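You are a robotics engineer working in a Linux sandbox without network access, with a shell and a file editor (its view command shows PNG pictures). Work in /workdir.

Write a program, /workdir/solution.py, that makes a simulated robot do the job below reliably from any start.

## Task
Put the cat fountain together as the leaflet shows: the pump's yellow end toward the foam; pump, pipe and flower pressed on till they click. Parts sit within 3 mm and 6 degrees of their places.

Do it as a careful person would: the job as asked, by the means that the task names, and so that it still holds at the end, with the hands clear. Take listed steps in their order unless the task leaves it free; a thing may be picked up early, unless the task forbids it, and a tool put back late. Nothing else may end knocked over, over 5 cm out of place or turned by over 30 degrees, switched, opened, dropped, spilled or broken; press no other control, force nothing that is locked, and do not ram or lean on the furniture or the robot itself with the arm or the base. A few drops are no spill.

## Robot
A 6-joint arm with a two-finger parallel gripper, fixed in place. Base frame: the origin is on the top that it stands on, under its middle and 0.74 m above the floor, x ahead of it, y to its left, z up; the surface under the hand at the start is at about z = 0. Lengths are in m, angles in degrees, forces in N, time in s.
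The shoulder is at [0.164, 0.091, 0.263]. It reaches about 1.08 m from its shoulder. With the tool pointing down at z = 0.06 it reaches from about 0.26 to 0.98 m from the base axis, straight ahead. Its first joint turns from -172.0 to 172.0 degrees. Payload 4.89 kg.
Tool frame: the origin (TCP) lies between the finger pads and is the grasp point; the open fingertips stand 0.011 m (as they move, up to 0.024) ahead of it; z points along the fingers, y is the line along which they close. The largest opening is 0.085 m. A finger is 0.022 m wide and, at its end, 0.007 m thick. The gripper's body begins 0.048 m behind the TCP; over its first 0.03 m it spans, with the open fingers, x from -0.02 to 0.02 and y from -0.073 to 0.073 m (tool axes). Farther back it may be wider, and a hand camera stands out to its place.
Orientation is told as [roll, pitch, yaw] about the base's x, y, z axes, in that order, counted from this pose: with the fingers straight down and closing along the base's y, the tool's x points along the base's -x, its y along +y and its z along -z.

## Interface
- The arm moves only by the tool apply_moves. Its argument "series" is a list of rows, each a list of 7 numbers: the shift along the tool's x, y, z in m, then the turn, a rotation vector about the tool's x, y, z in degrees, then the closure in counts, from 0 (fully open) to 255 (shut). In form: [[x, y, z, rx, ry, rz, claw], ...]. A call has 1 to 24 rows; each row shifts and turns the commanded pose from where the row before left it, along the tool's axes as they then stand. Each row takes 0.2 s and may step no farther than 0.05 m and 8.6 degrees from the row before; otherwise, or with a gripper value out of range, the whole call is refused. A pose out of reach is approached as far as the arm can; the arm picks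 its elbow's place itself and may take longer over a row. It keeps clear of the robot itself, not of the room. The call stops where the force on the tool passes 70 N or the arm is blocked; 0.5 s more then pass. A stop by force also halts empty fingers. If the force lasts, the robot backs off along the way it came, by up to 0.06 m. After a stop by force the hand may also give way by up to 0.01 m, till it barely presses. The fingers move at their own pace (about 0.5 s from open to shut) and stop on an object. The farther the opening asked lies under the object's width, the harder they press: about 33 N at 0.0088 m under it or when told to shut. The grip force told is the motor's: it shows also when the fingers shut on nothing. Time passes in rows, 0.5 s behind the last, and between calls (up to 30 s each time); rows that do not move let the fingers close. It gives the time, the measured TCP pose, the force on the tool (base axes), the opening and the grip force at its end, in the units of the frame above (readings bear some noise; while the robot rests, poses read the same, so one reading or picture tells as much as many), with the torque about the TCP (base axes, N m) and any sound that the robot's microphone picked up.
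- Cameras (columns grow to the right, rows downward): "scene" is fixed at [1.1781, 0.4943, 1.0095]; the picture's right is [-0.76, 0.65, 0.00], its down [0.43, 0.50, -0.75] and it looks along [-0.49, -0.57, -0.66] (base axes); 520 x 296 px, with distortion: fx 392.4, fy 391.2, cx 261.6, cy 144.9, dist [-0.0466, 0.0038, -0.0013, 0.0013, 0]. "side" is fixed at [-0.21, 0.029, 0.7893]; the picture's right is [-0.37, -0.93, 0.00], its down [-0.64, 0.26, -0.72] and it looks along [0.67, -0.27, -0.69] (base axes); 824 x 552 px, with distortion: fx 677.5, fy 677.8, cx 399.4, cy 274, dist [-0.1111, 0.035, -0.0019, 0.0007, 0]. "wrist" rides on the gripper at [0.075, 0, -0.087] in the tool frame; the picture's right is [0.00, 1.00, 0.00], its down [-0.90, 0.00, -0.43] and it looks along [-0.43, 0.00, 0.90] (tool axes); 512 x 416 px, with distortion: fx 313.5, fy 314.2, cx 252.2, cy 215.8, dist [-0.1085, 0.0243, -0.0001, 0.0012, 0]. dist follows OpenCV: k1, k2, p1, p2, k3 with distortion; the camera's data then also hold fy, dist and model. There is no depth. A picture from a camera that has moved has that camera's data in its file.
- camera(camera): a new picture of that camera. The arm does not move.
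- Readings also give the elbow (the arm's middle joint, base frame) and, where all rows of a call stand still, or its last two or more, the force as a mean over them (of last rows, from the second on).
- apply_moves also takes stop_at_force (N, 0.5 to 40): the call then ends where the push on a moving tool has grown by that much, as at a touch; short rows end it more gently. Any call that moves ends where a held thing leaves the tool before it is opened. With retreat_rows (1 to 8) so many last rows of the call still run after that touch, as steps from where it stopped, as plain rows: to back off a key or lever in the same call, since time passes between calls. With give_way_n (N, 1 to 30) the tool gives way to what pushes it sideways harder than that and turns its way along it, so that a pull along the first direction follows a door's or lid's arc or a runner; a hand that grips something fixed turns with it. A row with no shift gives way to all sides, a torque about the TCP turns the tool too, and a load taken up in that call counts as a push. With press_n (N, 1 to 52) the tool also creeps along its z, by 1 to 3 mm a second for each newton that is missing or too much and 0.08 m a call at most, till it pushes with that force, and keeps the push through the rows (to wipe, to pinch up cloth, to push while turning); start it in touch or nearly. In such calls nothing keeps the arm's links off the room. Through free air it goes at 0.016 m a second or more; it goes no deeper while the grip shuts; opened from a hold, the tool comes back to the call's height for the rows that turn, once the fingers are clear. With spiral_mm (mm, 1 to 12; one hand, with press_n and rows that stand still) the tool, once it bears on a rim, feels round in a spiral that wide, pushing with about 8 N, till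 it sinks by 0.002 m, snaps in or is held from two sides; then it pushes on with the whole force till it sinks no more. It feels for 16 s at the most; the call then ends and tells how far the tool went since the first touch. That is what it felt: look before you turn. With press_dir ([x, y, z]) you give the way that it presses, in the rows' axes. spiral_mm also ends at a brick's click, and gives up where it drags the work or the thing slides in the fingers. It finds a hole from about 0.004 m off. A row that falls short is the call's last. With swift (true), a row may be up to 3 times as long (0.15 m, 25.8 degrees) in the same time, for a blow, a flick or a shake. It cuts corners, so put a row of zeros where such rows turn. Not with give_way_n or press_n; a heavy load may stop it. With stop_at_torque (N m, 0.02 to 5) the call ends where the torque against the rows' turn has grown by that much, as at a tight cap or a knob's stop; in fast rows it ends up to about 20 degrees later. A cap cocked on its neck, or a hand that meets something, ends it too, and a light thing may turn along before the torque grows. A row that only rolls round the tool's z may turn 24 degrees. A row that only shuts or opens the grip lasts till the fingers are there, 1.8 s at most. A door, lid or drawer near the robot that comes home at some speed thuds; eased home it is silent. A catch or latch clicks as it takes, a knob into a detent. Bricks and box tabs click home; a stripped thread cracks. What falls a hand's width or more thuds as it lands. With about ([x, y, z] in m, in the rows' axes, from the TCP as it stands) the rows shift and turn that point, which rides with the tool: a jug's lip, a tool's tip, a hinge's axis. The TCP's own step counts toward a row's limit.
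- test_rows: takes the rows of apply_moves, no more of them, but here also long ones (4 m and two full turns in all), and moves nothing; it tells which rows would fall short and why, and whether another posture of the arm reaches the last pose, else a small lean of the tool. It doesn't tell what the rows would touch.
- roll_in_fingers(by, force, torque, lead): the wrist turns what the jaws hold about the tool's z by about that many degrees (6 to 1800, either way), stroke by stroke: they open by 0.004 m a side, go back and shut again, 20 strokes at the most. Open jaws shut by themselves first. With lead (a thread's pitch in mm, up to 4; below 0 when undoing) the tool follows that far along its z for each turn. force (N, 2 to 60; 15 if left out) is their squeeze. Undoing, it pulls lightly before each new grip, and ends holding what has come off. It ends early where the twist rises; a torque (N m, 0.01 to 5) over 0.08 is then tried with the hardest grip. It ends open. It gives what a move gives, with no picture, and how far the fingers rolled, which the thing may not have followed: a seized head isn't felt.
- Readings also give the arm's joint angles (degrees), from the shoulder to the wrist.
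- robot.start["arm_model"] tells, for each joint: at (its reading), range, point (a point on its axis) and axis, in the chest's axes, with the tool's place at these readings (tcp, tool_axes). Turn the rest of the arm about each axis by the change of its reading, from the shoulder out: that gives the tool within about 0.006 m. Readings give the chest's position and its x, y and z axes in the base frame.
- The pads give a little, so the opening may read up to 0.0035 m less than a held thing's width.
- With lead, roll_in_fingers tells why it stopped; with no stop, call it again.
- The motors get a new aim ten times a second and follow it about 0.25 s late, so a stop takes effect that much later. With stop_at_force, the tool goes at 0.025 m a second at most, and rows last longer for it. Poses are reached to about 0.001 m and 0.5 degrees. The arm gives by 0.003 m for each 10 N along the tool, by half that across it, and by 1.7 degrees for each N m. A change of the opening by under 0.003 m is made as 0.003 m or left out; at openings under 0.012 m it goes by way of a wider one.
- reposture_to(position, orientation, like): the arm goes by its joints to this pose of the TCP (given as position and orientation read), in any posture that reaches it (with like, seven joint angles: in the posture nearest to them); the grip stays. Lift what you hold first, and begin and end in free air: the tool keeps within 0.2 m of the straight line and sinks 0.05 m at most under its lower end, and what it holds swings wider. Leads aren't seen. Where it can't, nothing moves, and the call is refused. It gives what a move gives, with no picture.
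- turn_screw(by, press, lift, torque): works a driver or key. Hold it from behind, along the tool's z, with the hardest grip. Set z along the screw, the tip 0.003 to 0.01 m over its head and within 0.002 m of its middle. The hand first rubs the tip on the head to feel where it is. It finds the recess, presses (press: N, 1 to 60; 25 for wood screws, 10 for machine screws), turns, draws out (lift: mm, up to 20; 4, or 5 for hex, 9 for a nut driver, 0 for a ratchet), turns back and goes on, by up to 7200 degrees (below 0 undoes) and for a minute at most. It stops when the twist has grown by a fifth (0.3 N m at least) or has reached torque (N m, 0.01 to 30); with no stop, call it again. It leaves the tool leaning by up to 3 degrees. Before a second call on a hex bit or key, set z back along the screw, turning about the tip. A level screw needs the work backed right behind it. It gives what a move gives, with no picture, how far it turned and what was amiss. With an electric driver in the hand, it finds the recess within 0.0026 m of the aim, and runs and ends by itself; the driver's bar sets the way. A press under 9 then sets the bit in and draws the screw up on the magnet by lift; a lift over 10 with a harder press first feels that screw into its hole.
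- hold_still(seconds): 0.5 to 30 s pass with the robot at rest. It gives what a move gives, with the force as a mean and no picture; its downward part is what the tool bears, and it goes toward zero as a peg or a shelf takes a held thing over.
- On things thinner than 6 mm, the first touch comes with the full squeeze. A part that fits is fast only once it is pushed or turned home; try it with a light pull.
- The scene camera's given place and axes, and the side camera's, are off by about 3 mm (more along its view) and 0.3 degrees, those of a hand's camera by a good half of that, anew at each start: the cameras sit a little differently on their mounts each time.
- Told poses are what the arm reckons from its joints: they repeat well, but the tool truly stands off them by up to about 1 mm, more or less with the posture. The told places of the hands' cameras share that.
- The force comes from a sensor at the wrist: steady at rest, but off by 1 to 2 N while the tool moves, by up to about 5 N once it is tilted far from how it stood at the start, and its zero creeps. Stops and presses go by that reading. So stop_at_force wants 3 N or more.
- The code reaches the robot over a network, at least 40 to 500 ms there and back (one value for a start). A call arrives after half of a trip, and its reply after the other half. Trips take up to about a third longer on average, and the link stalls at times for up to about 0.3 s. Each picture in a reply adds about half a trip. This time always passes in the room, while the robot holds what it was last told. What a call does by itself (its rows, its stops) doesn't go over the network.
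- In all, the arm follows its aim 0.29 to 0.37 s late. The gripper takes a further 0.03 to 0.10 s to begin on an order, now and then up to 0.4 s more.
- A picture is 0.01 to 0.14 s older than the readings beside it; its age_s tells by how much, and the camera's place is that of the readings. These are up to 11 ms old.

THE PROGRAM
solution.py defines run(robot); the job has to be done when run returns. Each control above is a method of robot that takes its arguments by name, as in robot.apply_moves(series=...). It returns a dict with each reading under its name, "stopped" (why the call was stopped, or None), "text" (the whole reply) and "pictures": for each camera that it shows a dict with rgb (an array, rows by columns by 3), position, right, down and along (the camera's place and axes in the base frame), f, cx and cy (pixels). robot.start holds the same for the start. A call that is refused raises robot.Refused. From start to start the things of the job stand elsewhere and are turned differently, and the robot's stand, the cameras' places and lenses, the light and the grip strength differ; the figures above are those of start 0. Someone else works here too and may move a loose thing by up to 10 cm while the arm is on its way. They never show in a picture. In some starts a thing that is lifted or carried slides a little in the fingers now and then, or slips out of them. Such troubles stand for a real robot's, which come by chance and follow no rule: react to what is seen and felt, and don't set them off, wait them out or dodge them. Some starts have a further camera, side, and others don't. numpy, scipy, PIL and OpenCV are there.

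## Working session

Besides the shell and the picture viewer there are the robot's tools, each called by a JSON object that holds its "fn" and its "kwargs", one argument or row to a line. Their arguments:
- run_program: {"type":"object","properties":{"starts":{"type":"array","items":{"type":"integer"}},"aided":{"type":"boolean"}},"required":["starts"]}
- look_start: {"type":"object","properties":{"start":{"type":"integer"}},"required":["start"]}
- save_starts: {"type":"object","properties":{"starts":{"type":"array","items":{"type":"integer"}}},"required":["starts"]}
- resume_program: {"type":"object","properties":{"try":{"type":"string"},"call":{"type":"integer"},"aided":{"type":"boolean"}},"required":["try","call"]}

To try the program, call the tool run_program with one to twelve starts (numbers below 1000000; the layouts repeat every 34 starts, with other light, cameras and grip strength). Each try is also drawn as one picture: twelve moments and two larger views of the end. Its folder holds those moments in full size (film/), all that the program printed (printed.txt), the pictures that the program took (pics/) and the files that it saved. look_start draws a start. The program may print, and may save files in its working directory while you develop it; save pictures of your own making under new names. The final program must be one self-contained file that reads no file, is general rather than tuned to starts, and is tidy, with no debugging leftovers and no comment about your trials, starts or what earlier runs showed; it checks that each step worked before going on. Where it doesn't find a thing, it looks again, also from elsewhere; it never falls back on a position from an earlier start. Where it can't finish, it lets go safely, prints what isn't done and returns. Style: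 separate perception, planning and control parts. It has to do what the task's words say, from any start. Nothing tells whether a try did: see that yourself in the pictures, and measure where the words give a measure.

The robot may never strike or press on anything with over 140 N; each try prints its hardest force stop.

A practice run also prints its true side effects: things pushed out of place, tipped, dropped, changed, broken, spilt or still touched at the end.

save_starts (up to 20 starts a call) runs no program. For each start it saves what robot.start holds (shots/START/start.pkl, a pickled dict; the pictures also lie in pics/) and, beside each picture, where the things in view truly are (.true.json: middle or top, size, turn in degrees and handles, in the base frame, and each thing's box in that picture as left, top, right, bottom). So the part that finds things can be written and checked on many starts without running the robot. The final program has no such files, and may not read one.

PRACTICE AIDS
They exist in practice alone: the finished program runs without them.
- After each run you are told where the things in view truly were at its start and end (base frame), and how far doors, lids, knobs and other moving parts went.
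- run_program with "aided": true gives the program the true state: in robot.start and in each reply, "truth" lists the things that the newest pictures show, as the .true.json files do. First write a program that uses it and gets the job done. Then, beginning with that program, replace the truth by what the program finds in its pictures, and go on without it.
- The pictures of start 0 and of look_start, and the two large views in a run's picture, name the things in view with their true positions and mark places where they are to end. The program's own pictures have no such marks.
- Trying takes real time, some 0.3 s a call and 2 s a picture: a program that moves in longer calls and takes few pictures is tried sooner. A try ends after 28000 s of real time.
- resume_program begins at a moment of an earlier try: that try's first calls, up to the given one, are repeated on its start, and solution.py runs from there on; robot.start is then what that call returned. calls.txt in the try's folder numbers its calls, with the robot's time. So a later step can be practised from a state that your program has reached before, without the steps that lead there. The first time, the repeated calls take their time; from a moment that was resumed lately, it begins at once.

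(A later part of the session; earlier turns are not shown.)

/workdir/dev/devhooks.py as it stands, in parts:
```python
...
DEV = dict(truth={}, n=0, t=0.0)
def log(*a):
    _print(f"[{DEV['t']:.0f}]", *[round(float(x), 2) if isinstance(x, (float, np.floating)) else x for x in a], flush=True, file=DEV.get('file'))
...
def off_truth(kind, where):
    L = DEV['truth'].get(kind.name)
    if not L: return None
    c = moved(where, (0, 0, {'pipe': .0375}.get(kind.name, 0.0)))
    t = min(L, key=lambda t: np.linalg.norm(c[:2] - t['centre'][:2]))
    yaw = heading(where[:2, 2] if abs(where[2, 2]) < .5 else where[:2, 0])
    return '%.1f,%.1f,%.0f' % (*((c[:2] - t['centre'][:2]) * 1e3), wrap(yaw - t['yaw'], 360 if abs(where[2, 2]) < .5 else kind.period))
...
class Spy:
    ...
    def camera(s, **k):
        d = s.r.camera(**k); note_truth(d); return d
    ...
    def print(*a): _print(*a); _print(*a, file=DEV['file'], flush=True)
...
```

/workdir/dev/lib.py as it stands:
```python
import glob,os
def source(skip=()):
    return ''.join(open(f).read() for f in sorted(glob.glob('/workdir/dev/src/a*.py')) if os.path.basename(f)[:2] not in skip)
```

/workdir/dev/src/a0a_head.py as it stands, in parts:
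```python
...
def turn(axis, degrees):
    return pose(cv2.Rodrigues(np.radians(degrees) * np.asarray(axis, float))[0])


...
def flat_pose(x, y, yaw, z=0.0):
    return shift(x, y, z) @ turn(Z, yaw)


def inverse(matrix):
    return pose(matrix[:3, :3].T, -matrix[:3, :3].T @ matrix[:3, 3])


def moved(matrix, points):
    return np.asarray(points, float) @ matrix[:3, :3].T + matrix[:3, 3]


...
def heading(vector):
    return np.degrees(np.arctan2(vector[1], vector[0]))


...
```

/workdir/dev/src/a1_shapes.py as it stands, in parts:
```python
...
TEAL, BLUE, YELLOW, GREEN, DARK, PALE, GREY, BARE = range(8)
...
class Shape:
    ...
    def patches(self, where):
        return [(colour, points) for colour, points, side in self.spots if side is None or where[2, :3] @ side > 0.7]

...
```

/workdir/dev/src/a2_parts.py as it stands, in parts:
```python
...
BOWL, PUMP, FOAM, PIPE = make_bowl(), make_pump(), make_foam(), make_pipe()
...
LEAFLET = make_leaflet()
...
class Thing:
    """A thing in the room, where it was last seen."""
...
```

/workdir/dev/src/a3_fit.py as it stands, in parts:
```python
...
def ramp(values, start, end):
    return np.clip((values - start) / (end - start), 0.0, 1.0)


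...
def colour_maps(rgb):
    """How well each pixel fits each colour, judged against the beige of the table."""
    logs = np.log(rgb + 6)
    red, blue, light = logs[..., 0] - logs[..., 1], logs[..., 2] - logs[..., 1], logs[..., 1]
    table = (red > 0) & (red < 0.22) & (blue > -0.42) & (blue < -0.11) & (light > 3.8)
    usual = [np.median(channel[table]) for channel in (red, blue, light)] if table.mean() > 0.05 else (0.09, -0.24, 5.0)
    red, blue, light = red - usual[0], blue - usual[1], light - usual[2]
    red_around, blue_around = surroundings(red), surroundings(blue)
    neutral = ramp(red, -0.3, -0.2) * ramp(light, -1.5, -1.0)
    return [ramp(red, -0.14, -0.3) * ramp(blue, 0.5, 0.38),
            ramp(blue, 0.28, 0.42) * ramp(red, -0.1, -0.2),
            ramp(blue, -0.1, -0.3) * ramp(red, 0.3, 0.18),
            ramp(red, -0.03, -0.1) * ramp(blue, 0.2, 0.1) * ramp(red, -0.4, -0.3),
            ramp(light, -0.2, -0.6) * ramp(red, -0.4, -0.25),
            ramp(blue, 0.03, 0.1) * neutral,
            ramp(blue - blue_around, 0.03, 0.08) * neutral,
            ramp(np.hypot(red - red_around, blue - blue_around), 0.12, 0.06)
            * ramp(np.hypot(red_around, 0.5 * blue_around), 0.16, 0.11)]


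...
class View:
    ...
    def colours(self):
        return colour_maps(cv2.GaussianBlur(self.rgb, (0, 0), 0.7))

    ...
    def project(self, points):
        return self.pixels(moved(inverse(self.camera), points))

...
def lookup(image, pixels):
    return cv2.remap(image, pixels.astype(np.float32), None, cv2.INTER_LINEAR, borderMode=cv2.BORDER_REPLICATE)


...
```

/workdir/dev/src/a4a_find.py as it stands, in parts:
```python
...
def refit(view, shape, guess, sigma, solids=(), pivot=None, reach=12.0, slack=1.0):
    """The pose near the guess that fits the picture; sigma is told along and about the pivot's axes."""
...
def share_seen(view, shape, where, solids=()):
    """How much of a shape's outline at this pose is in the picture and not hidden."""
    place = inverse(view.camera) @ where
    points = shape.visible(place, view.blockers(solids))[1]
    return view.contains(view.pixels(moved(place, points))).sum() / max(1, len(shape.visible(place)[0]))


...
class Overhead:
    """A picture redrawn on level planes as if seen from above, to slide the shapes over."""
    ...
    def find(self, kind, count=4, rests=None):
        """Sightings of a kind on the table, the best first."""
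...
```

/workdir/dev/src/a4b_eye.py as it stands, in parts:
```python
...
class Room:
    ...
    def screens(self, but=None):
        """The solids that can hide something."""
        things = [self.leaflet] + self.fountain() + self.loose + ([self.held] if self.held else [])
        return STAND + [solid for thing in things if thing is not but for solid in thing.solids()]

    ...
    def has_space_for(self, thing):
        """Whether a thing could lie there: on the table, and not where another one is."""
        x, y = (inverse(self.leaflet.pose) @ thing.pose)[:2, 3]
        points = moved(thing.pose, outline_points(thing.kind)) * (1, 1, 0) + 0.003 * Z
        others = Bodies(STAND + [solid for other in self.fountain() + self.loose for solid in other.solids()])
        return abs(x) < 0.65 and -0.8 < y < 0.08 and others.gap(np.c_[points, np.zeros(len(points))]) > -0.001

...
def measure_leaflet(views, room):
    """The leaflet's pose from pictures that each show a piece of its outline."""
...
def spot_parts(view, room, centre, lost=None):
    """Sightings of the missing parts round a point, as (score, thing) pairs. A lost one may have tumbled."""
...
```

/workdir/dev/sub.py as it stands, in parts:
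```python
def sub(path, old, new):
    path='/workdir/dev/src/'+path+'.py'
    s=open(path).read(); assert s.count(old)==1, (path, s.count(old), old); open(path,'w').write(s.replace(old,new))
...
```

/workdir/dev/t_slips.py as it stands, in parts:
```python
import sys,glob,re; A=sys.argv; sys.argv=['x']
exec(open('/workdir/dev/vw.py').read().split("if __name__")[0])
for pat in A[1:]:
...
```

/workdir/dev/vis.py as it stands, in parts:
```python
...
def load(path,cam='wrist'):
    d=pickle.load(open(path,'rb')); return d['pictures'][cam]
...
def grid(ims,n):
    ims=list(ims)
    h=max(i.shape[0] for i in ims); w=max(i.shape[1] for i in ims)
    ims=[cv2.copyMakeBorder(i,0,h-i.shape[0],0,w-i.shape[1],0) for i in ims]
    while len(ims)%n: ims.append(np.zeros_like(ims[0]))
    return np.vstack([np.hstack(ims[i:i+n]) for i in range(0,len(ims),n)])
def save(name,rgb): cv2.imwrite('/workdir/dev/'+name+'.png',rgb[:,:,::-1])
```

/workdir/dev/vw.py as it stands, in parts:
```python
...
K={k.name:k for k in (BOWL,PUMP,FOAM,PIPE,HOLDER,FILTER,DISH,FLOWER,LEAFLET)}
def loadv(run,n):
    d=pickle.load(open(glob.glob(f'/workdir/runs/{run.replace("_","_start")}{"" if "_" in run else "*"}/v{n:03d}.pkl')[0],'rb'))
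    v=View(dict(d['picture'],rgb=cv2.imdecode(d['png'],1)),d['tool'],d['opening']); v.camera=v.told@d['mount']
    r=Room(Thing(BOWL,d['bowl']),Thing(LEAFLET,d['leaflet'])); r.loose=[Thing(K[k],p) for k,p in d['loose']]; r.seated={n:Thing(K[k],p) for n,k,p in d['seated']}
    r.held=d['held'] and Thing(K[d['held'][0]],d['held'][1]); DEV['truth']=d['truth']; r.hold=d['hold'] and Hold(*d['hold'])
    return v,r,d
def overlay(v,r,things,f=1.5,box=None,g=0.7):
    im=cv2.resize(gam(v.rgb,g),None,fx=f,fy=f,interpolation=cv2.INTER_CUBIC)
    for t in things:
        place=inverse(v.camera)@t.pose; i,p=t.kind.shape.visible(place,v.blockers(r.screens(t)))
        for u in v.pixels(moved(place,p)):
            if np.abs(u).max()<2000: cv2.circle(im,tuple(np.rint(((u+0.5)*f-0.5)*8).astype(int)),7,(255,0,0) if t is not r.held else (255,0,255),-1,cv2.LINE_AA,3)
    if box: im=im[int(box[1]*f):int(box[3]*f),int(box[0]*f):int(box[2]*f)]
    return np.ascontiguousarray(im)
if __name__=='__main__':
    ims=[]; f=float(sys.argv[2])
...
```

```bash
cd /workdir/dev && cat > t_cols.py <<'EOF'
import sys,glob,json; A=sys.argv; sys.argv=['x']
exec(open('/workdir/dev/vw.py').read().split("if __name__")[0])
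CN='TEAL BLUE YELLOW GREEN DARK PALE GREY BARE'.split()
def chans(rgb):
    logs = np.log(rgb + 6)
    red, blue, light = logs[..., 0] - logs[..., 1], logs[..., 2] - logs[..., 1], logs[..., 1]
    table = (red > 0) & (red < 0.22) & (blue > -0.42) & (blue < -0.11) & (light > 3.8)
    usual = [np.median(channel[table]) for channel in (red, blue, light)] if table.mean() > 0.05 else (0.09, -0.24, 5.0)
    return red-usual[0],blue-usual[1],light-usual[2],usual,table.mean()
def true_pose(kind,t):
    c=t['centre']
    if kind is PIPE:
        if c[2]>0.03: return flat_pose(c[0],c[1],0)
        return flat_pose(c[0],c[1],t['yaw'])@kind.rests[0]
    return flat_pose(c[0],c[1],t['yaw'])
if __name__=='__main__':
  kind=K[A[1]]
  for pat in A[2:]:
   for path in sorted(glob.glob('/workdir/runs/'+pat.replace('_','_start')+'*')):
    run=path.split('/')[-1].replace('_start','_'); print('==',run); cnt=0
    for f in sorted(glob.glob(path+'/v*.pkl')):
        n=int(f[-7:-4]); d=pickle.load(open(f,'rb'))
        if not ('search' in d['label'] or 'confirm' in d['label']): continue
        if any(k==kind.name for _,k,_ in d['seated']) : break
        if kind.name not in d['truth']: continue
        t=d['truth'][kind.name][0]
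        if t['centre'][2]>0.045: continue
        v,r,d=loadv(run,n); P=true_pose(kind,t)
        r.loose=[x for x in r.loose if x.kind is not kind]
        if share_seen(v,kind.shape,P,r.screens())<.8: continue
        if np.linalg.norm(v.camera[:3,3]-P[:3,3])>0.6: continue
        F=refit(v,kind.shape,P,(.002,.002,.0004,.2,.2,2),r.screens(),slack=1.5 if kind.shape.turned else 1)
        R,B,L,usual,tm=chans(cv2.GaussianBlur(v.rgb,(0,0),.7)); W=F.pose
        if kind.shape.turned: W=W@turn(Z,heading(-(inverse(W)@v.camera)[:2,3]))
        s=''
        for col,spots in kind.shape.patches(W):
            px=v.project(moved(W,spots))[None]
            s+=' | %s %.2f r%.2f b%.2f l%.2f rgb%s'%(CN[col],lookup(v.colours[col],px).mean(),*[np.median(lookup(c.astype(np.float32),px)) for c in (R,B,L)],np.median(lookup(v.rgb,px)[0],axis=0).astype(int))
        print(n,d['label'][:7],'d%.2f'%np.linalg.norm(v.camera[:3,3]-P[:3,3]),'edge %.2f'%F.score,'tab',np.round(usual,2),'%.2f'%tm,s)
        cnt+=1
        if cnt>=7: break
EOF
python3 t_cols.py pump 009 010 011
```

```text
== 009_37
4 look_at d0.54 edge 0.63 tab [ 0.1  -0.23  5.07] 0.71  | DARK 1.00 r0.01 b0.07 l-1.78 rgb[22 20 17] | YELLOW 1.00 r0.06 b-0.96 l0.14 rgb[210 178  48]
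6 look_at d0.48 edge 0.66 tab [ 0.13 -0.27  4.77] 0.67  | DARK 0.06 r-0.06 b0.20 l-0.19 rgb[99 92 85] | YELLOW 0.91 r-0.01 b-0.28 l0.49 rgb[211 187 104]
12 confirm d0.24 edge 0.58 tab [ 0.13 -0.27  4.96] 0.77  | DARK 1.00 r-0.06 b0.17 l-1.25 rgb[36 34 31] | YELLOW 1.00 r0.04 b-0.90 l0.25 rgb[211 176  51]
13 confirm d0.18 edge 0.53 tab [ 0.13 -0.27  5.  ] 0.80  | DARK 1.00 r-0.06 b0.17 l-2.05 rgb[14 13 11] | YELLOW 0.96 r0.17 b-1.12 l-0.26 rgb[149 109  22]
== 009_38
6 look_at d0.50 edge 0.64 tab [ 0.07 -0.19  4.61] 0.52  | DARK 1.00 r-0.10 b0.21 l-1.18 rgb[22 23 23] | YELLOW 1.00 r0.07 b-0.85 l0.55 rgb[193 167  53]
7 confirm d0.24 edge 0.64 tab [ 0.07 -0.18  4.86] 0.67  | DARK 1.00 r-0.09 b0.25 l-1.75 rgb[16 16 18] | YELLOW 1.00 r0.11 b-1.11 l0.19 rgb[179 149  37]
8 confirm d0.18 edge 0.61 tab [ 0.07 -0.17  5.03] 0.66  | DARK 1.00 r-0.12 b0.17 l-2.19 rgb[11 11 10] | YELLOW 1.00 r0.15 b-1.18 l-0.02 rgb[181 143  33]
== 009_39
4 look_at d0.54 edge 0.61 tab [ 0.1  -0.24  4.99] 0.67  | DARK 1.00 r-0.09 b0.08 l-1.84 rgb[16 16 14] | YELLOW 1.00 r0.06 b-0.89 l0.21 rgb[206 176  50]
8 confirm d0.25 edge 0.66 tab [ 0.11 -0.25  5.03] 0.70  | DARK 1.00 r-0.08 b0.19 l-1.53 rgb[28 27 25] | YELLOW 1.00 r0.06 b-1.01 l0.20 rgb[213 180  47]
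9 confirm d0.18 edge 0.63 tab [ 0.11 -0.26  5.01] 0.74  | DARK 1.00 r-0.09 b0.18 l-1.84 rgb[19 19 14] | YELLOW 1.00 r0.10 b-1.13 l0.07 rgb[191 153  33]
== 009_40
4 look_at d0.50 edge 0.59 tab [ 0.13 -0.28  4.88] 0.69  | DARK 1.00 r-0.04 b0.13 l-2.06 rgb[11 10  8] | YELLOW 1.00 r0.07 b-1.00 l0.16 rgb[183 148  35]
6 look_at d0.48 edge 0.61 tab [ 0.13 -0.28  4.65] 0.62  | DARK 0.01 r-0.06 b0.18 l-0.18 rgb[88 81 72] | YELLOW 1.00 r-0.01 b-0.34 l0.67 rgb[227 200 104]
7 look_at d0.55 edge 0.60 tab [ 0.12 -0.26  4.99] 0.64  | DARK 1.00 r0.02 b0.05 l-2.15 rgb[13 10  7] | YELLOW 1.00 r0.11 b-0.99 l0.06 rgb[190 149  36]
12 confirm d0.24 edge 0.64 tab [ 0.14 -0.29  4.93] 0.71  | DARK 1.00 r-0.04 b0.17 l-1.65 rgb[23 21 17] | YELLOW 1.00 r0.03 b-0.88 l0.30 rgb[216 181  51]
13 confirm d0.18 edge 0.58 tab [ 0.14 -0.3   4.89] 0.75  | DARK 1.00 r-0.08 b0.11 l-1.96 rgb[14 12  9] | YELLOW 1.00 r0.07 b-1.02 l0.22 rgb[198 158  38]
== 010_37
4 look_at d0.54 edge 0.63 tab [ 0.1  -0.23  5.07] 0.71  | DARK 1.00 r0.01 b0.06 l-1.84 rgb[21 18 15] | YELLOW 1.00 r0.07 b-0.99 l0.13 rgb[207 175  46]
6 look_at d0.48 edge 0.66 tab [ 0.13 -0.27  4.77] 0.67  | DARK 0.07 r-0.06 b0.20 l-0.20 rgb[99 92 85] | YELLOW 0.91 r-0.01 b-0.29 l0.49 rgb[211 187 104]
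7 confirm d0.24 edge 0.58 tab [ 0.13 -0.27  4.92] 0.77  | DARK 1.00 r-0.06 b0.18 l-1.25 rgb[35 33 29] | YELLOW 1.00 r0.04 b-0.89 l0.23 rgb[199 166  48]
8 confirm d0.18 edge 0.56 tab [ 0.13 -0.27  4.98] 0.80  | DARK 1.00 r-0.05 b0.16 l-1.97 rgb[15 14 11] | YELLOW 0.97 r0.18 b-1.18 l-0.25 rgb[148 107  20]
== 010_40
4 look_at d0.50 edge 0.60 tab [ 0.13 -0.28  4.88] 0.69  | DARK 1.00 r-0.05 b0.12 l-2.07 rgb[11 10  8] | YELLOW 1.00 r0.07 b-0.99 l0.17 rgb[185 150  36]
6 look_at d0.48 edge 0.59 tab [ 0.13 -0.28  4.65] 0.62  | DARK 0.01 r-0.06 b0.18 l-0.18 rgb[87 81 73] | YELLOW 1.00 r-0.00 b-0.34 l0.67 rgb[226 198 103]
7 look_at d0.55 edge 0.59 tab [ 0.12 -0.26  4.99] 0.64  | DARK 1.00 r0.02 b0.05 l-2.12 rgb[13 11  7] | YELLOW 1.00 r0.13 b-1.08 l0.02 rgb[186 143  32]
9 confirm d0.24 edge 0.66 tab [ 0.14 -0.3   4.92] 0.71  | DARK 1.00 r-0.04 b0.16 l-1.63 rgb[23 21 17] | YELLOW 1.00 r0.04 b-0.91 l0.27 rgb[209 173  47]
10 confirm d0.18 edge 0.57 tab [ 0.14 -0.3   4.9 ] 0.75  | DARK 1.00 r-0.06 b0.17 l-1.93 rgb[14 13 10] | YELLOW 1.00 r0.07 b-1.03 l0.23 rgb[202 163  39]
14 confirm d0.24 edge 0.66 tab [ 0.14 -0.3   4.83] 0.72  | DARK 1.00 r-0.05 b0.17 l-1.65 rgb[20 17 15] | YELLOW 1.00 r0.02 b-0.88 l0.34 rgb[201 171  48]
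15 confirm d0.18 edge 0.59 tab [ 0.15 -0.3   4.8 ] 0.74  | DARK 1.00 r-0.07 b0.17 l-1.93 rgb[13 11  9] | YELLOW 1.00 r0.05 b-1.05 l0.26 rgb[187 152  35]
== 010_55
4 look_at d0.50 edge 0.63 tab [ 0.13 -0.27  4.67] 0.66  | DARK 1.00 r-0.12 b0.27 l-1.35 rgb[22 21 21] | YELLOW 1.00 r0.13 b-0.84 l0.24 rgb[168 128  38]
10 confirm d0.24 edge 0.58 tab [ 0.13 -0.25  4.68] 0.70  | DARK 0.99 r-0.12 b0.27 l-0.70 rgb[47 47 47] | YELLOW 1.00 r0.13 b-0.73 l0.11 rgb[149 114  38]
11 confirm d0.18 edge 0.64 tab [ 0.13 -0.26  4.55] 0.73  | DARK 0.44 r-0.14 b0.30 l-0.36 rgb[59 60 63] | YELLOW 1.00 r0.10 b-0.44 l0.21 rgb[141 111  52]
== 011_34
4 look_at d0.51 edge 0.76 tab [ 0.04 -0.22  5.07] 0.37  | DARK 1.00 r-0.11 b0.25 l-1.20 rgb[39 42 43] | YELLOW 1.00 r0.02 b-0.60 l0.33 rgb[231 216  90]
6 confirm d0.25 edge 0.73 tab [ 0.04 -0.19  5.12] 0.53  | DARK 0.23 r-0.08 b0.17 l-0.28 rgb[113 119 117] | YELLOW 0.44 r0.01 b-0.19 l0.31 rgb[234 222 150]
7 look_at d0.31 edge 0.74 tab [ 0.05 -0.23  4.88] 0.46  | DARK 0.87 r-0.11 b0.21 l-0.65 rgb[59 62 62] | YELLOW 1.00 r0.02 b-0.37 l0.47 rgb[218 204 109]
8 confirm d0.24 edge 0.63 tab [ 0.04 -0.2   5.14] 0.57  | DARK 1.00 r-0.11 b0.22 l-1.11 rgb[46 51 51] | YELLOW 1.00 r0.03 b-0.56 l0.29 rgb[239 223 103]
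9 confirm d0.18 edge 0.66 tab [ 0.04 -0.2   5.12] 0.67  | DARK 1.00 r-0.13 b0.27 l-1.35 rgb[34 37 39] | YELLOW 1.00 r0.09 b-0.58 l-0.04 rgb[177 155  67]
10 confirm d0.25 edge 0.73 tab [ 0.04 -0.19  5.1 ] 0.53  | DARK 0.22 r-0.09 b0.15 l-0.27 rgb[112 119 114] | YELLOW 0.43 r0.01 b-0.18 l0.34 rgb[231 222 151]
11 confirm d0.24 edge 0.73 tab [ 0.04 -0.19  5.18] 0.54  | DARK 0.14 r-0.09 b0.16 l-0.22 rgb[126 135 129] | YELLOW 0.36 r0.01 b-0.17 l0.32 rgb[251 237 163]
== 011_35
4 look_at d0.48 edge 0.63 tab [ 0.1  -0.21  4.87] 0.56  | DARK 1.00 r-0.05 b0.15 l-1.67 rgb[19 18 17] | YELLOW 1.00 r0.17 b-1.13 l0.02 rgb[168 126  27]
6 confirm d0.25 edge 0.67 tab [ 0.14 -0.26  4.61] 0.51  | DARK 0.30 r-0.09 b0.20 l-0.29 rgb[72 68 63] | YELLOW 1.00 r0.05 b-0.51 l0.51 rgb[195 160  72]
7 confirm d0.18 edge 0.68 tab [ 0.15 -0.28  4.3 ] 0.59  | DARK 0.06 r-0.09 b0.21 l-0.06 rgb[67 63 58] | YELLOW 1.00 r0.09 b-0.53 l0.57 rgb[159 124  52]
8 confirm d0.24 edge 0.67 tab [ 0.15 -0.28  4.53] 0.42  | DARK 1.00 r-0.11 b0.25 l-1.14 rgb[24 23 22] | YELLOW 1.00 r0.09 b-1.10 l0.44 rgb[176 138  30]
9 confirm d0.25 edge 0.67 tab [ 0.14 -0.26  4.57] 0.51  | DARK 0.33 r-0.08 b0.20 l-0.31 rgb[69 65 60] | YELLOW 1.00 r0.06 b-0.56 l0.47 rgb[185 147  62]
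10 confirm d0.18 edge 0.63 tab [ 0.15 -0.28  4.26] 0.57  | DARK 0.06 r-0.09 b0.22 l-0.10 rgb[62 58 54] | YELLOW 1.00 r0.08 b-0.53 l0.60 rgb[155 123  51]
11 confirm d0.24 edge 0.63 tab [ 0.15 -0.28  4.54] 0.43  | DARK 1.00 r-0.11 b0.23 l-1.17 rgb[24 23 21] | YELLOW 1.00 r0.09 b-1.09 l0.44 rgb[178 139  31]
== 011_41
6 look_at d0.45 edge 0.76 tab [ 0.1  -0.23  4.97] 0.67  | DARK 1.00 r-0.06 b0.18 l-0.76 rgb[64 61 57] | YELLOW 1.00 r0.04 b-0.64 l0.24 rgb[204 176  69]
7 confirm d0.24 edge 0.67 tab [ 0.11 -0.24  5.04] 0.71  | DARK 1.00 r-0.07 b0.19 l-1.62 rgb[25 24 22] | YELLOW 1.00 r0.06 b-1.03 l0.17 rgb[211 176  45]
8 confirm d0.18 edge 0.61 tab [ 0.11 -0.24  5.04] 0.76  | DARK 1.00 r-0.08 b0.17 l-1.97 rgb[16 16 14] | YELLOW 1.00 r0.11 b-1.16 l0.03 rgb[193 153  33]
== 011_42
8 look_at d0.50 edge 0.42 tab [ 0.11 -0.17  4.29] 0.37  | DARK 1.00 r-0.09 b0.11 l-2.16 rgb[2 2 2] | YELLOW 0.40 r0.26 b-1.09 l-0.42 rgb[62 41  6]
10 look_at d0.59 edge 0.41 tab [ 0.11 -0.18  4.32] 0.42  | DARK 1.00 r-0.10 b0.19 l-2.29 rgb[1 1 1] | YELLOW 0.52 r0.23 b-1.29 l-0.40 rgb[65 44  6]
18 look_at d0.32 edge 0.33 tab [ 0.14 -0.2   3.94] 0.05  | DARK 0.95 r-0.15 b0.15 l-1.68 rgb[2 3 2] | YELLOW 0.78 r0.20 b-1.15 l-0.09 rgb[59 40  5]
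21 look_at d0.38 edge 0.38 tab [ 0.1  -0.16  4.23] 0.29  | DARK 1.00 r-0.11 b0.19 l-2.05 rgb[2 3 3] | YELLOW 0.38 r0.25 b-1.37 l-0.30 rgb[66 45  4]
32 look_at d0.33 edge 0.47 tab [ 0.11 -0.17  4.21] 0.18  | DARK 1.00 r-0.10 b0.09 l-2.22 rgb[1 1 0] | YELLOW 0.44 r0.24 b-1.50 l-0.14 rgb[78 53  4]
33 confirm d0.22 edge 0.36 tab [ 0.13 -0.22  4.13] 0.14  | DARK 1.00 r-0.16 b0.13 l-2.06 rgb[1 1 1] | YELLOW 0.16 r0.29 b-1.19 l-0.42 rgb[55 35  4]
34 look_at d0.31 edge 0.42 tab [ 0.12 -0.18  4.07] 0.23  | DARK 1.00 r-0.14 b0.18 l-2.00 rgb[1 1 1] | YELLOW 0.90 r0.20 b-0.99 l-0.09 rgb[67 48 11]
== 011_43
4 look_at d0.50 edge 0.48 tab [ 0.06 -0.22  5.03] 0.56  | DARK 1.00 r-0.00 b0.13 l-2.43 rgb[8 7 6] | YELLOW 1.00 r0.17 b-1.04 l-0.14 rgb[163 128  30]
13 confirm d0.25 edge 0.54 tab [ 0.09 -0.26  4.73] 0.72  | DARK 1.00 r-0.10 b0.23 l-1.62 rgb[16 16 15] | YELLOW 1.00 r0.13 b-1.12 l0.26 rgb[176 140  31]
14 confirm d0.18 edge 0.49 tab [ 0.1  -0.26  4.74] 0.72  | DARK 1.00 r-0.10 b0.20 l-2.08 rgb[9 8 8] | YELLOW 1.00 r0.16 b-1.09 l-0.06 rgb[133 101  20]
== 011_44
6 look_at d0.43 edge 0.61 tab [ 0.15 -0.28  4.56] 0.64  | DARK 1.00 r-0.07 b0.11 l-1.64 rgb[14 12  9] | YELLOW 1.00 r0.10 b-0.97 l0.45 rgb[186 142  34]
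7 confirm d0.25 edge 0.58 tab [ 0.17 -0.3   4.71] 0.55  | DARK 1.00 r-0.08 b0.19 l-1.51 rgb[20 18 16] | YELLOW 1.00 r0.09 b-0.96 l0.35 rgb[196 150  39]
8 confirm d0.18 edge 0.51 tab [ 0.18 -0.31  4.57] 0.54  | DARK 1.00 r-0.10 b0.23 l-1.66 rgb[13 12 10] | YELLOW 1.00 r0.13 b-1.00 l-0.08 rgb[115  84  20]
```

```bash
cd /workdir/dev && for k in foam filter flower; do echo "#### $k"; python3 t_cols.py $k 009 011 010_55 | awk '/^==/{h=$2; next} {low=0; for(i=1;i<=NF;i++) if($i ~ /^(BLUE|DARK|GREEN|YELLOW|PALE|GREY|BARE)$/ && $(i+1)<0.8) low=1; if(low) print h, $0; n++} END{print n " total"}' | cut -c1-190; done
```

```text
#### foam
51 total
#### filter
011_42 22 look_at d0.34 edge 0.78 tab [ 0.12 -0.21  4.32] 0.38  | DARK 0.13 r-0.13 b0.24 l-0.20 rgb[56 56 57] | GREEN 1.00 r-0.22 b0.08 l0.92 rgb[166 185 162]
011_42 31 look_at d0.35 edge 0.80 tab [ 0.11 -0.22  4.41] 0.61  | DARK 0.70 r-0.10 b0.26 l-0.48 rgb[43 42 45] | GREEN 1.00 r-0.23 b0.05 l0.83 rgb[170 192 163]
29 total
#### flower
011_42 87 confirm d0.24 edge 0.68 tab [ 0.09 -0.18  4.58] 0.44  | YELLOW 0.60 r0.23 b-1.55 l-0.30 rgb[93 65  6] | PALE 1.00 r-0.04 b0.13 l-0.07 rgb[91 84 81]
011_42 88 confirm d0.18 edge 0.58 tab [ 0.1  -0.18  4.53] 0.44  | YELLOW 0.66 r0.22 b-1.33 l-0.46 rgb[74 51  5] | PALE 0.99 r-0.05 b0.13 l-0.26 rgb[67 64 61]
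52 total
```

```bash
cd /workdir/dev && for k in dish holder pipe; do echo "#### $k"; python3 t_cols.py $k 009 011 010_55 | awk '/^==/{h=$2; next} {low=0; for(i=1;i<=NF;i++) if($i ~ /^(BLUE|DARK|GREEN|YELLOW|PALE|GREY|BARE)$/ && $(i+1)<0.7) low=1; if(low) print h, $0; n++} END{print n " total"}' | cut -c1-250; done
```

```text
#### dish
009_37 4 look_at d0.52 edge 0.53 tab [ 0.1  -0.23  5.07] 0.71  | PALE 0.66 r-0.02 b0.08 l-0.63 rgb[86 79 66]
011_41 4 look_at d0.51 edge 0.57 tab [ 0.08 -0.19  5.19] 0.64  | PALE 0.60 r-0.01 b0.07 l-0.72 rgb[87 81 71]
011_42 80 confirm d0.18 edge 0.63 tab [ 0.1  -0.17  4.24] 0.27  | PALE 0.59 r-0.06 b0.14 l-0.15 rgb[61 57 53]
010_55 4 look_at d0.51 edge 0.54 tab [ 0.13 -0.27  4.67] 0.66  | PALE 0.61 r-0.04 b0.10 l-0.26 rgb[83 76 64]
010_55 60 confirm d0.24 edge 0.59 tab [ 0.15 -0.3   4.25] 0.69  | PALE 0.62 r-0.05 b0.14 l0.05 rgb[74 67 56]
010_55 61 confirm d0.18 edge 0.59 tab [ 0.15 -0.3   4.18] 0.59  | PALE 0.55 r-0.06 b0.13 l-0.03 rgb[64 56 43]
35 total
#### holder
32 total
#### pipe
009_39 23 confirm d0.24 edge 0.00 tab [ 0.08 -0.22  5.12] 0.63  | GREY 0.20 r0.02 b-0.01 l-0.04 rgb[169 154 119] | BARE 0.78 r0.02 b-0.03 l-0.02 rgb[176 157 121] | BARE 0.79 r0.00 b0.02 l0.06 rgb[181 171 139]
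009_39 24 confirm d0.17 edge 0.00 tab [ 0.08 -0.22  5.07] 0.69  | GREY 0.20 r0.01 b-0.01 l-0.02 rgb[165 149 116] | BARE 0.40 r-0.04 b0.13 l-0.12 rgb[140 134 119] | BARE 0.80 r-0.01 b0.01 l0.09 rgb[174 165 132]
41 total
```

```bash
cd /workdir/dev && cat sub.py lib.py; cat > t_spot.py <<'EOF'
import sys,glob,json; A=sys.argv; sys.argv=['x']
exec(open('/workdir/dev/vw.py').read().split("if __name__")[0])
KS=[K[k] for k in A.pop(1).split(",")]
for pat in A[1:]:
  for path in sorted(glob.glob('/workdir/runs/'+pat.replace('_','_start')+'*')):
    run=path.split('/')[-1].replace('_start','_'); lv=[]; leaf=None; out=[]
    truth={}
    for n in range(1,16): truth.update({k:v for k,v in loadv(run,n)[2]['truth'].items() if k not in truth})
    for n in range(1,16):
        v,r,d=loadv(run,n)
        if 'search' not in d['label']:
            if n>4: break
            continue
        r.loose=[]
        if leaf is not None: r.leaflet.pose=leaf
        _l=log; log=lambda *a:None
        if share_seen(v, LEAFLET.shape, r.leaflet.pose)>.1: lv.append(v); leaf=r.leaflet.pose=measure_leaflet(lv,r)
        c=v.camera; point=c[:3,3]+c[:3,2]*(0.03-c[2,3])/c[2,2]
        DEV['truth']={**truth,**d['truth']}
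        r.missing=lambda:KS
        S=spot_parts(v,r,point); log=_l; good={}; bad={}
        for s,t in S:
            o=off_truth(t.kind,t.pose); e=np.hypot(*map(float,o.split(',')[:2])) if o else 999
            D=good if e<8 and abs(float(o.split(',')[2]))<20 else bad
            if D is bad and not r.has_space_for(t): continue
            key=t.kind.name+('~' if D is bad and e<50 else '')
            D[key]=max(D.get(key,0),round(float(s),2))
        out.append('%d T%s F%s'%(n,good,{k:s for k,s in bad.items() if s>.6*K[k.rstrip('~')].plain}))
    print(run,' | '.join(o for o in out if '{} F{}' not in o).replace("'",""),flush=True)
EOF
time python3 t_spot.py pump,filter,flower 009 011 010_55 > spot_before.txt; cat spot_before.txt
```

```text
def sub(path, old, new):
    path='/workdir/dev/src/'+path+'.py'
    s=open(path).read(); assert s.count(old)==1, (path, s.count(old), old); open(path,'w').write(s.replace(old,new))
def between(path, start, end, new):
    path='/workdir/dev/src/'+path+'.py'
    s=open(path).read(); a=s.index(start); b=s.index(end,a) if end else len(s); open(path,'w').write(s[:a]+new+s[b:])
import glob,os
def source(skip=()):
    return ''.join(open(f).read() for f in sorted(glob.glob('/workdir/dev/src/a*.py')) if os.path.basename(f)[:2] not in skip)
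009_37 4 T{pump: 0.63, filter: 0.8} F{} | 5 T{flower: 0.78, filter: 0.8} F{pump: 0.35} | 6 T{pump: 0.15} F{} | 8 T{flower: 0.56, filter: 0.7} F{pump: 0.21} | 9 T{pump: 0.62} F{} | 10 T{flower: 0.69, filter: 0.77} F{pump: 0.44}
009_38 5 T{flower: 0.71, filter: 0.79} F{} | 6 T{pump: 0.65} F{}
009_39 4 T{pump: 0.61, filter: 0.71} F{} | 5 T{flower: 0.61, filter: 0.75} F{} | 7 T{flower: 0.45, filter: 0.58} F{}
009_40 4 T{pump: 0.59, filter: 0.76} F{} | 5 T{flower: 0.57, filter: 0.84} F{pump: 0.2} | 6 T{pump: 0.13} F{} | 7 T{pump: 0.61} F{pump~: 0.27} | 8 T{flower: 0.48, filter: 0.71} F{filter~: 0.4} | 9 T{filter: 0.61} F{} | 10 T{filter: 0.75} F{pump: 0.29} | 11 T{flower: 0.54} F{}
011_34 4 T{pump: 0.76} F{} | 5 T{flower: 0.77, filter: 0.82} F{}
011_35 4 T{pump: 0.63, filter: 0.4} F{pump~: 0.2} | 5 T{flower: 0.8, filter: 0.83} F{}
011_41 5 T{flower: 0.58, filter: 0.78} F{pump: 0.33} | 6 T{pump: 0.76} F{}
011_42 4 T{filter: 0.72} F{} | 6 T{flower: 0.58, filter: 0.76} F{} | 7 T{} F{pump: 0.19, filter~: 0.25} | 8 T{pump: 0.22, flower: 0.14, filter: 0.29} F{pump: 0.19} | 10 T{pump: 0.26, flower: 0.53, filter: 0.28} F{} | 14 T{filter: 0.81} F{pump: 0.24}
011_43 4 T{pump: 0.48, flower: 0.62, filter: 0.52} F{} | 5 T{filter: 0.72} F{} | 7 T{} F{pump~: 0.2} | 9 T{flower: 0.46, filter: 0.67} F{} | 11 T{filter: 0.66} F{pump: 0.19} | 12 T{filter: 0.7} F{}
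011_44 4 T{flower: 0.69, filter: 0.78} F{} | 5 T{flower: 0.73, filter: 0.75} F{} | 6 T{pump: 0.61} F{pump~: 0.23}
010_55 4 T{pump: 0.64, flower: 0.72, filter: 0.79} F{pump~: 0.32} | 5 T{flower: 0.76, filter: 0.8} F{pump: 0.24} | 6 T{pump: 0.61} F{} | 8 T{flower: 0.61} F{} | 9 T{flower: 0.6, filter: 0.7} F{pump: 0.23}
real	1m39.545s
user	2m5.984s
sys	0m3.714s
```

```bash
cd /workdir/dev && python3 - <<'EOF'
from sub import *
sub('a3_fit','''            ramp(blue, -0.1, -0.3) * ramp(red, 0.3, 0.18),
''','''            ramp(blue, -0.08, -0.2) * ramp(red + 0.15 * blue, 0.2, 0.1),
''')
sub('a3_fit','''            ramp(light, -0.2, -0.6) * ramp(red, -0.4, -0.25),
''','''            np.maximum(ramp(light, -0.2, -0.6), glaring) * ramp(red, -0.4, -0.25),
''')
sub('a3_fit','''    neutral = ramp(red, -0.3, -0.2) * ramp(light, -1.5, -1.0)
''','''    neutral = ramp(red, -0.3, -0.2) * ramp(light, -1.5, -1.0)
    glaring = ramp(blue, 0.08, 0.14) * ramp(light, 0.35, 0.05)  # black plastic that mirrors a lamp
''')
EOF
time python3 t_spot.py pump,filter,flower 009 011 010_55 > spot_after.txt; cat spot_after.txt
```

```text
009_37 4 T{pump: 0.63, filter: 0.8} F{pump: 0.28} | 5 T{flower: 0.78, filter: 0.8} F{pump: 0.39} | 6 T{pump: 0.66} F{} | 8 T{flower: 0.56, filter: 0.7} F{pump: 0.23} | 9 T{pump: 0.21} F{} | 10 T{flower: 0.69, filter: 0.77} F{pump: 0.45} | 11 T{filter: 0.42} F{filter~: 0.23}
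009_38 5 T{flower: 0.72, filter: 0.8} F{pump: 0.25} | 6 T{pump: 0.65} F{}
009_39 4 T{pump: 0.61, filter: 0.71} F{pump~: 0.26} | 5 T{flower: 0.61, filter: 0.75} F{} | 6 T{} F{pump~: 0.22} | 7 T{flower: 0.51, filter: 0.58} F{}
009_40 4 T{pump: 0.59, filter: 0.77} F{} | 5 T{flower: 0.57, filter: 0.84} F{pump: 0.34} | 6 T{pump: 0.61} F{} | 7 T{pump: 0.61} F{pump~: 0.3} | 8 T{flower: 0.54, filter: 0.71} F{pump: 0.21, filter~: 0.4} | 9 T{filter: 0.72} F{pump: 0.24} | 10 T{filter: 0.75} F{pump: 0.29, filter~: 0.36} | 11 T{flower: 0.54} F{}
011_34 4 T{pump: 0.76} F{} | 5 T{flower: 0.77, filter: 0.82} F{}
011_35 4 T{pump: 0.63, filter: 0.76} F{pump~: 0.32, pump: 0.21, filter~: 0.23} | 5 T{flower: 0.82, filter: 0.83} F{pump: 0.19}
011_41 5 T{flower: 0.58, filter: 0.78} F{pump: 0.36} | 6 T{pump: 0.76} F{}
011_42 4 T{filter: 0.72} F{} | 6 T{flower: 0.62, filter: 0.76} F{pump: 0.24} | 7 T{} F{pump: 0.22} | 8 T{pump: 0.41, flower: 0.15, filter: 0.45} F{pump: 0.26} | 10 T{pump: 0.42, flower: 0.58, filter: 0.74} F{pump: 0.35, pump~: 0.22} | 13 T{} F{pump~: 0.27} | 14 T{filter: 0.81} F{pump: 0.24}
011_43 4 T{pump: 0.48, flower: 0.62, filter: 0.52} F{} | 5 T{filter: 0.72} F{} | 7 T{} F{pump~: 0.28} | 9 T{flower: 0.46, filter: 0.67} F{} | 11 T{filter: 0.66} F{pump: 0.2} | 12 T{filter: 0.7} F{}
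011_44 4 T{flower: 0.69, filter: 0.78} F{} | 5 T{flower: 0.73, filter: 0.75} F{pump: 0.27} | 6 T{pump: 0.61} F{pump~: 0.34}
010_55 4 T{pump: 0.64, flower: 0.72, filter: 0.79} F{pump~: 0.32} | 5 T{flower: 0.76, filter: 0.8} F{pump: 0.26} | 7 T{} F{pump: 0.23} | 8 T{flower: 0.63} F{} | 9 T{flower: 0.61, filter: 0.7} F{pump: 0.29}
real	1m38.612s
user	2m5.832s
sys	0m3.751s
```

```bash
cd /workdir/dev && cat > t_dbg.py <<'EOF'
import sys; A=sys.argv; sys.argv=['x']
exec(open('/workdir/dev/vw.py').read().split("if __name__")[0])
kind=K[A[1]]; ims=[]
for a in A[2:]:
    run,n=a.split(':'); v,r,d=loadv(run,int(n)); r.loose=[]
    c=v.camera; point=c[:3,3]+c[:3,2]*(0.03-c[2,3])/c[2,2]
    F=Overhead(v,point,.45,.002,r.screens()).find(kind,4,kind.rests)
    print(a,[(round(float(f.score),2),off_truth(kind,f.pose)) for f in F])
    im=overlay(v,r,[Thing(kind,f.pose) for f in F],1)
    cols=[c for c,_ in kind.shape.patches(np.eye(4))][:3]
    m=np.zeros_like(im)
    for i,c in enumerate(cols): m[...,i]=255*v.colours[c]
    ims+= [im,m]
save('a',grid(ims,4))
EOF
python3 t_dbg.py pump 009_37:9 010_55:6 009_37:10 011_41:5
```

```text
009_37:9 [(0.21, '-0.7,2.7,-9'), (0.08, '1.3,7.2,-87')]
010_55:6 [(0.17, '-18.4,-32.8,-179'), (0.1, '2.8,-108.8,20'), (0.06, '3.0,-14.2,-9'), (0.02, '228.6,-418.5,-133')]
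009_37:10 [(0.45, '-284.2,-186.8,69'), (0.38, '-312.5,-200.5,69'), (0.35, '-323.9,-201.6,-23'), (0.33, '-461.4,-251.4,32')]
011_41:5 [(0.36, '-685.7,-236.5,-46'), (0.34, '-737.5,-244.3,-47'), (0.23, '-485.7,-206.2,-42'), (0.08, '-484.7,-201.8,-131')]
```

View /workdir/dev/a.png

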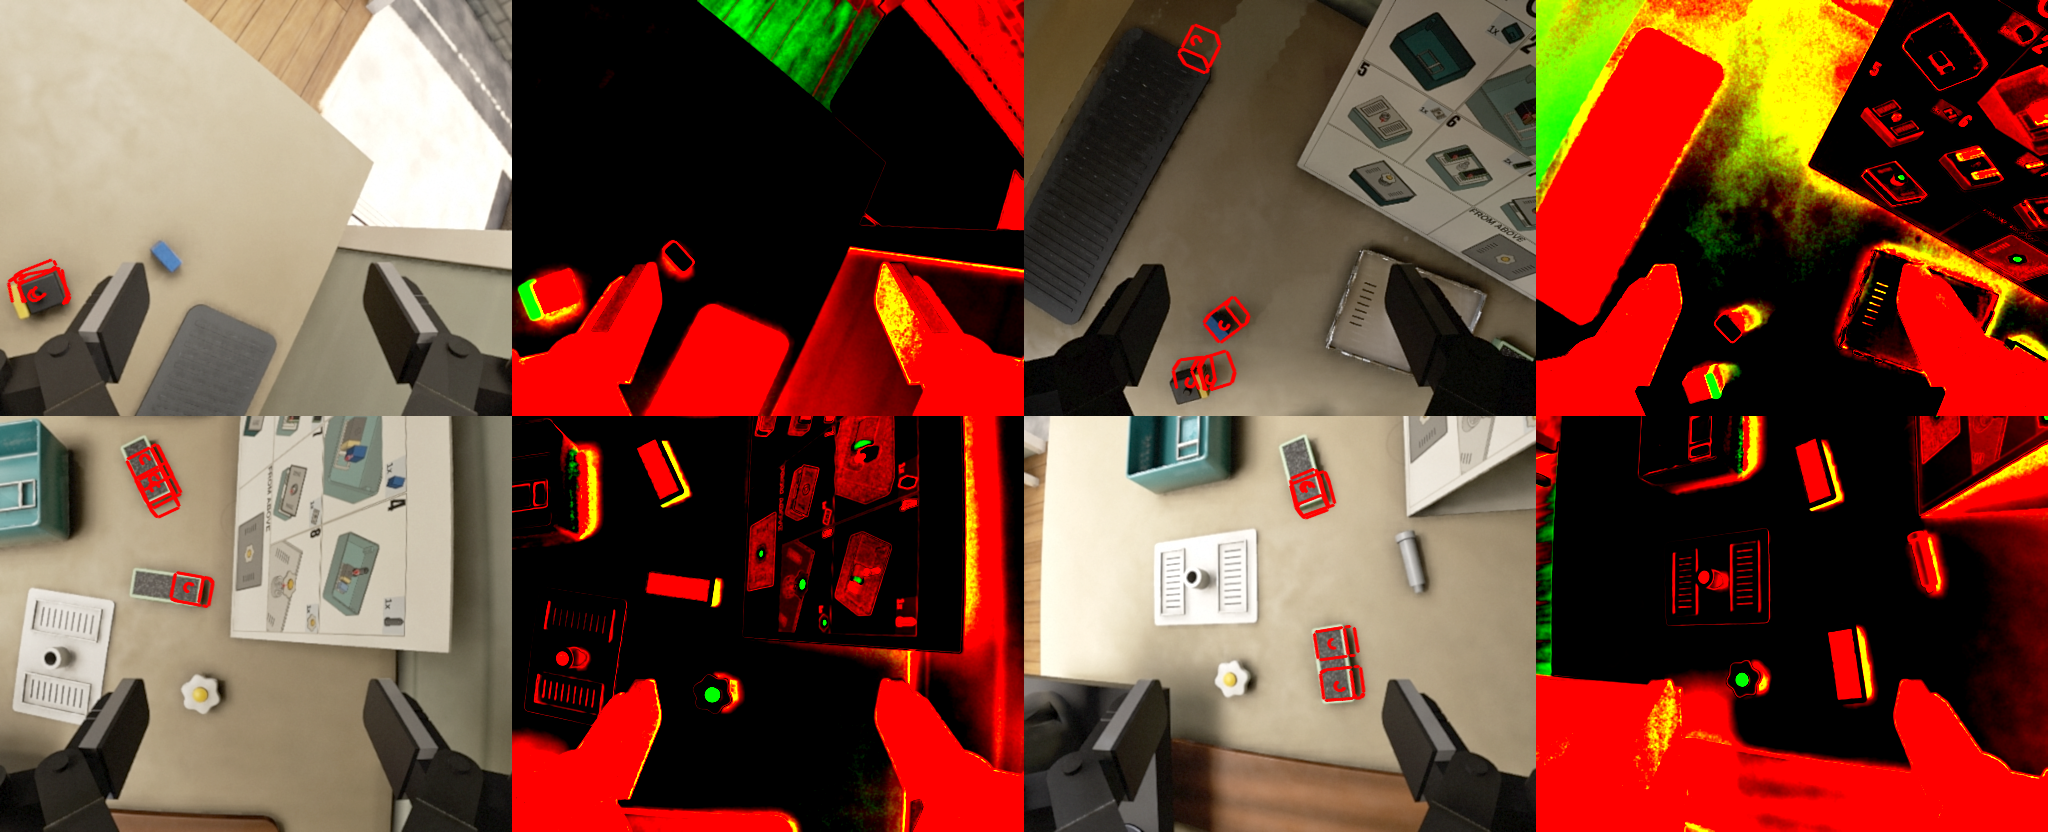

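```bash
cd /workdir/dev && python3 - <<'EOF'
from sub import *
sub('a3_fit','''            ramp(blue, -0.08, -0.2) * ramp(red + 0.15 * blue, 0.2, 0.1),
''','''            ramp(blue, -0.06, -0.15) * ramp(blue - 0.5 * light, -0.12, -0.3) * ramp(red + 0.15 * blue, 0.2, 0.1),
''')
EOF
python3 t_dbg.py pump 009_37:9 010_55:6 009_37:10 011_41:5; time python3 t_spot.py pump,filter,flower 009 011 010_55 > spot_after.txt; cat spot_after.txt
```

```text
009_37:9 [(0.62, '1.5,0.6,-1'), (0.03, '3.9,6.7,-71')]
010_55:6 [(0.17, '-18.4,-32.8,-179'), (0.06, '3.0,-14.2,-9')]
009_37:10 [(0.08, '-464.4,-246.4,35'), (0.08, '-319.3,-199.5,-23'), (0.08, '-312.5,-200.5,69'), (0.06, '-609.8,-281.7,-122')]
011_41:5 [(0.08, '-685.7,-236.5,-46'), (0.08, '-484.5,-201.7,-131'), (0.07, '-737.5,-244.3,-47'), (0.06, '-746.2,-104.7,130')]
009_37 4 T{pump: 0.63, filter: 0.8} F{} | 5 T{flower: 0.78, filter: 0.8} F{} | 6 T{pump: 0.66} F{} | 8 T{flower: 0.56, filter: 0.7} F{} | 9 T{pump: 0.62} F{} | 10 T{flower: 0.69, filter: 0.77} F{} | 11 T{filter: 0.42} F{pump: 0.19, filter~: 0.23}
009_38 5 T{flower: 0.72, filter: 0.8} F{} | 6 T{pump: 0.65} F{}
009_39 4 T{pump: 0.61, filter: 0.71} F{} | 5 T{flower: 0.61, filter: 0.75} F{} | 6 T{pump: 0.61} F{} | 7 T{flower: 0.5, filter: 0.58} F{}
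009_40 4 T{pump: 0.59, filter: 0.77} F{} | 5 T{flower: 0.57, filter: 0.84} F{} | 6 T{pump: 0.61} F{} | 7 T{pump: 0.61} F{pump~: 0.3} | 8 T{flower: 0.53, filter: 0.71} F{filter~: 0.4} | 9 T{filter: 0.72} F{pump: 0.23} | 10 T{filter: 0.75} F{filter~: 0.36} | 11 T{flower: 0.54} F{pump: 0.2}
011_34 4 T{pump: 0.76} F{} | 5 T{flower: 0.77, filter: 0.82} F{}
011_35 4 T{pump: 0.63, filter: 0.76} F{filter~: 0.23} | 5 T{flower: 0.82, filter: 0.83} F{}
011_41 4 T{} F{pump: 0.22} | 5 T{flower: 0.58, filter: 0.78} F{} | 6 T{pump: 0.76} F{}
011_42 4 T{filter: 0.72} F{} | 5 T{} F{pump~: 0.24} | 6 T{flower: 0.62, filter: 0.76} F{} | 8 T{pump: 0.41, flower: 0.15, filter: 0.45} F{} | 10 T{pump: 0.42, flower: 0.58, filter: 0.74} F{pump~: 0.22} | 13 T{} F{pump~: 0.27} | 14 T{filter: 0.81} F{}
011_43 4 T{pump: 0.48, flower: 0.62, filter: 0.52} F{} | 5 T{filter: 0.72} F{} | 7 T{} F{pump~: 0.28} | 9 T{flower: 0.46, filter: 0.67} F{} | 11 T{filter: 0.66} F{} | 12 T{filter: 0.7} F{}
011_44 4 T{flower: 0.69, filter: 0.78} F{} | 5 T{flower: 0.73, filter: 0.75} F{} | 6 T{pump: 0.61} F{}
010_55 4 T{pump: 0.64, flower: 0.72, filter: 0.79} F{pump~: 0.32} | 5 T{flower: 0.76, filter: 0.8} F{} | 8 T{flower: 0.58} F{} | 9 T{flower: 0.61, filter: 0.7} F{}
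real	1m38.073s
user	2m3.930s
sys	0m3.581s
```

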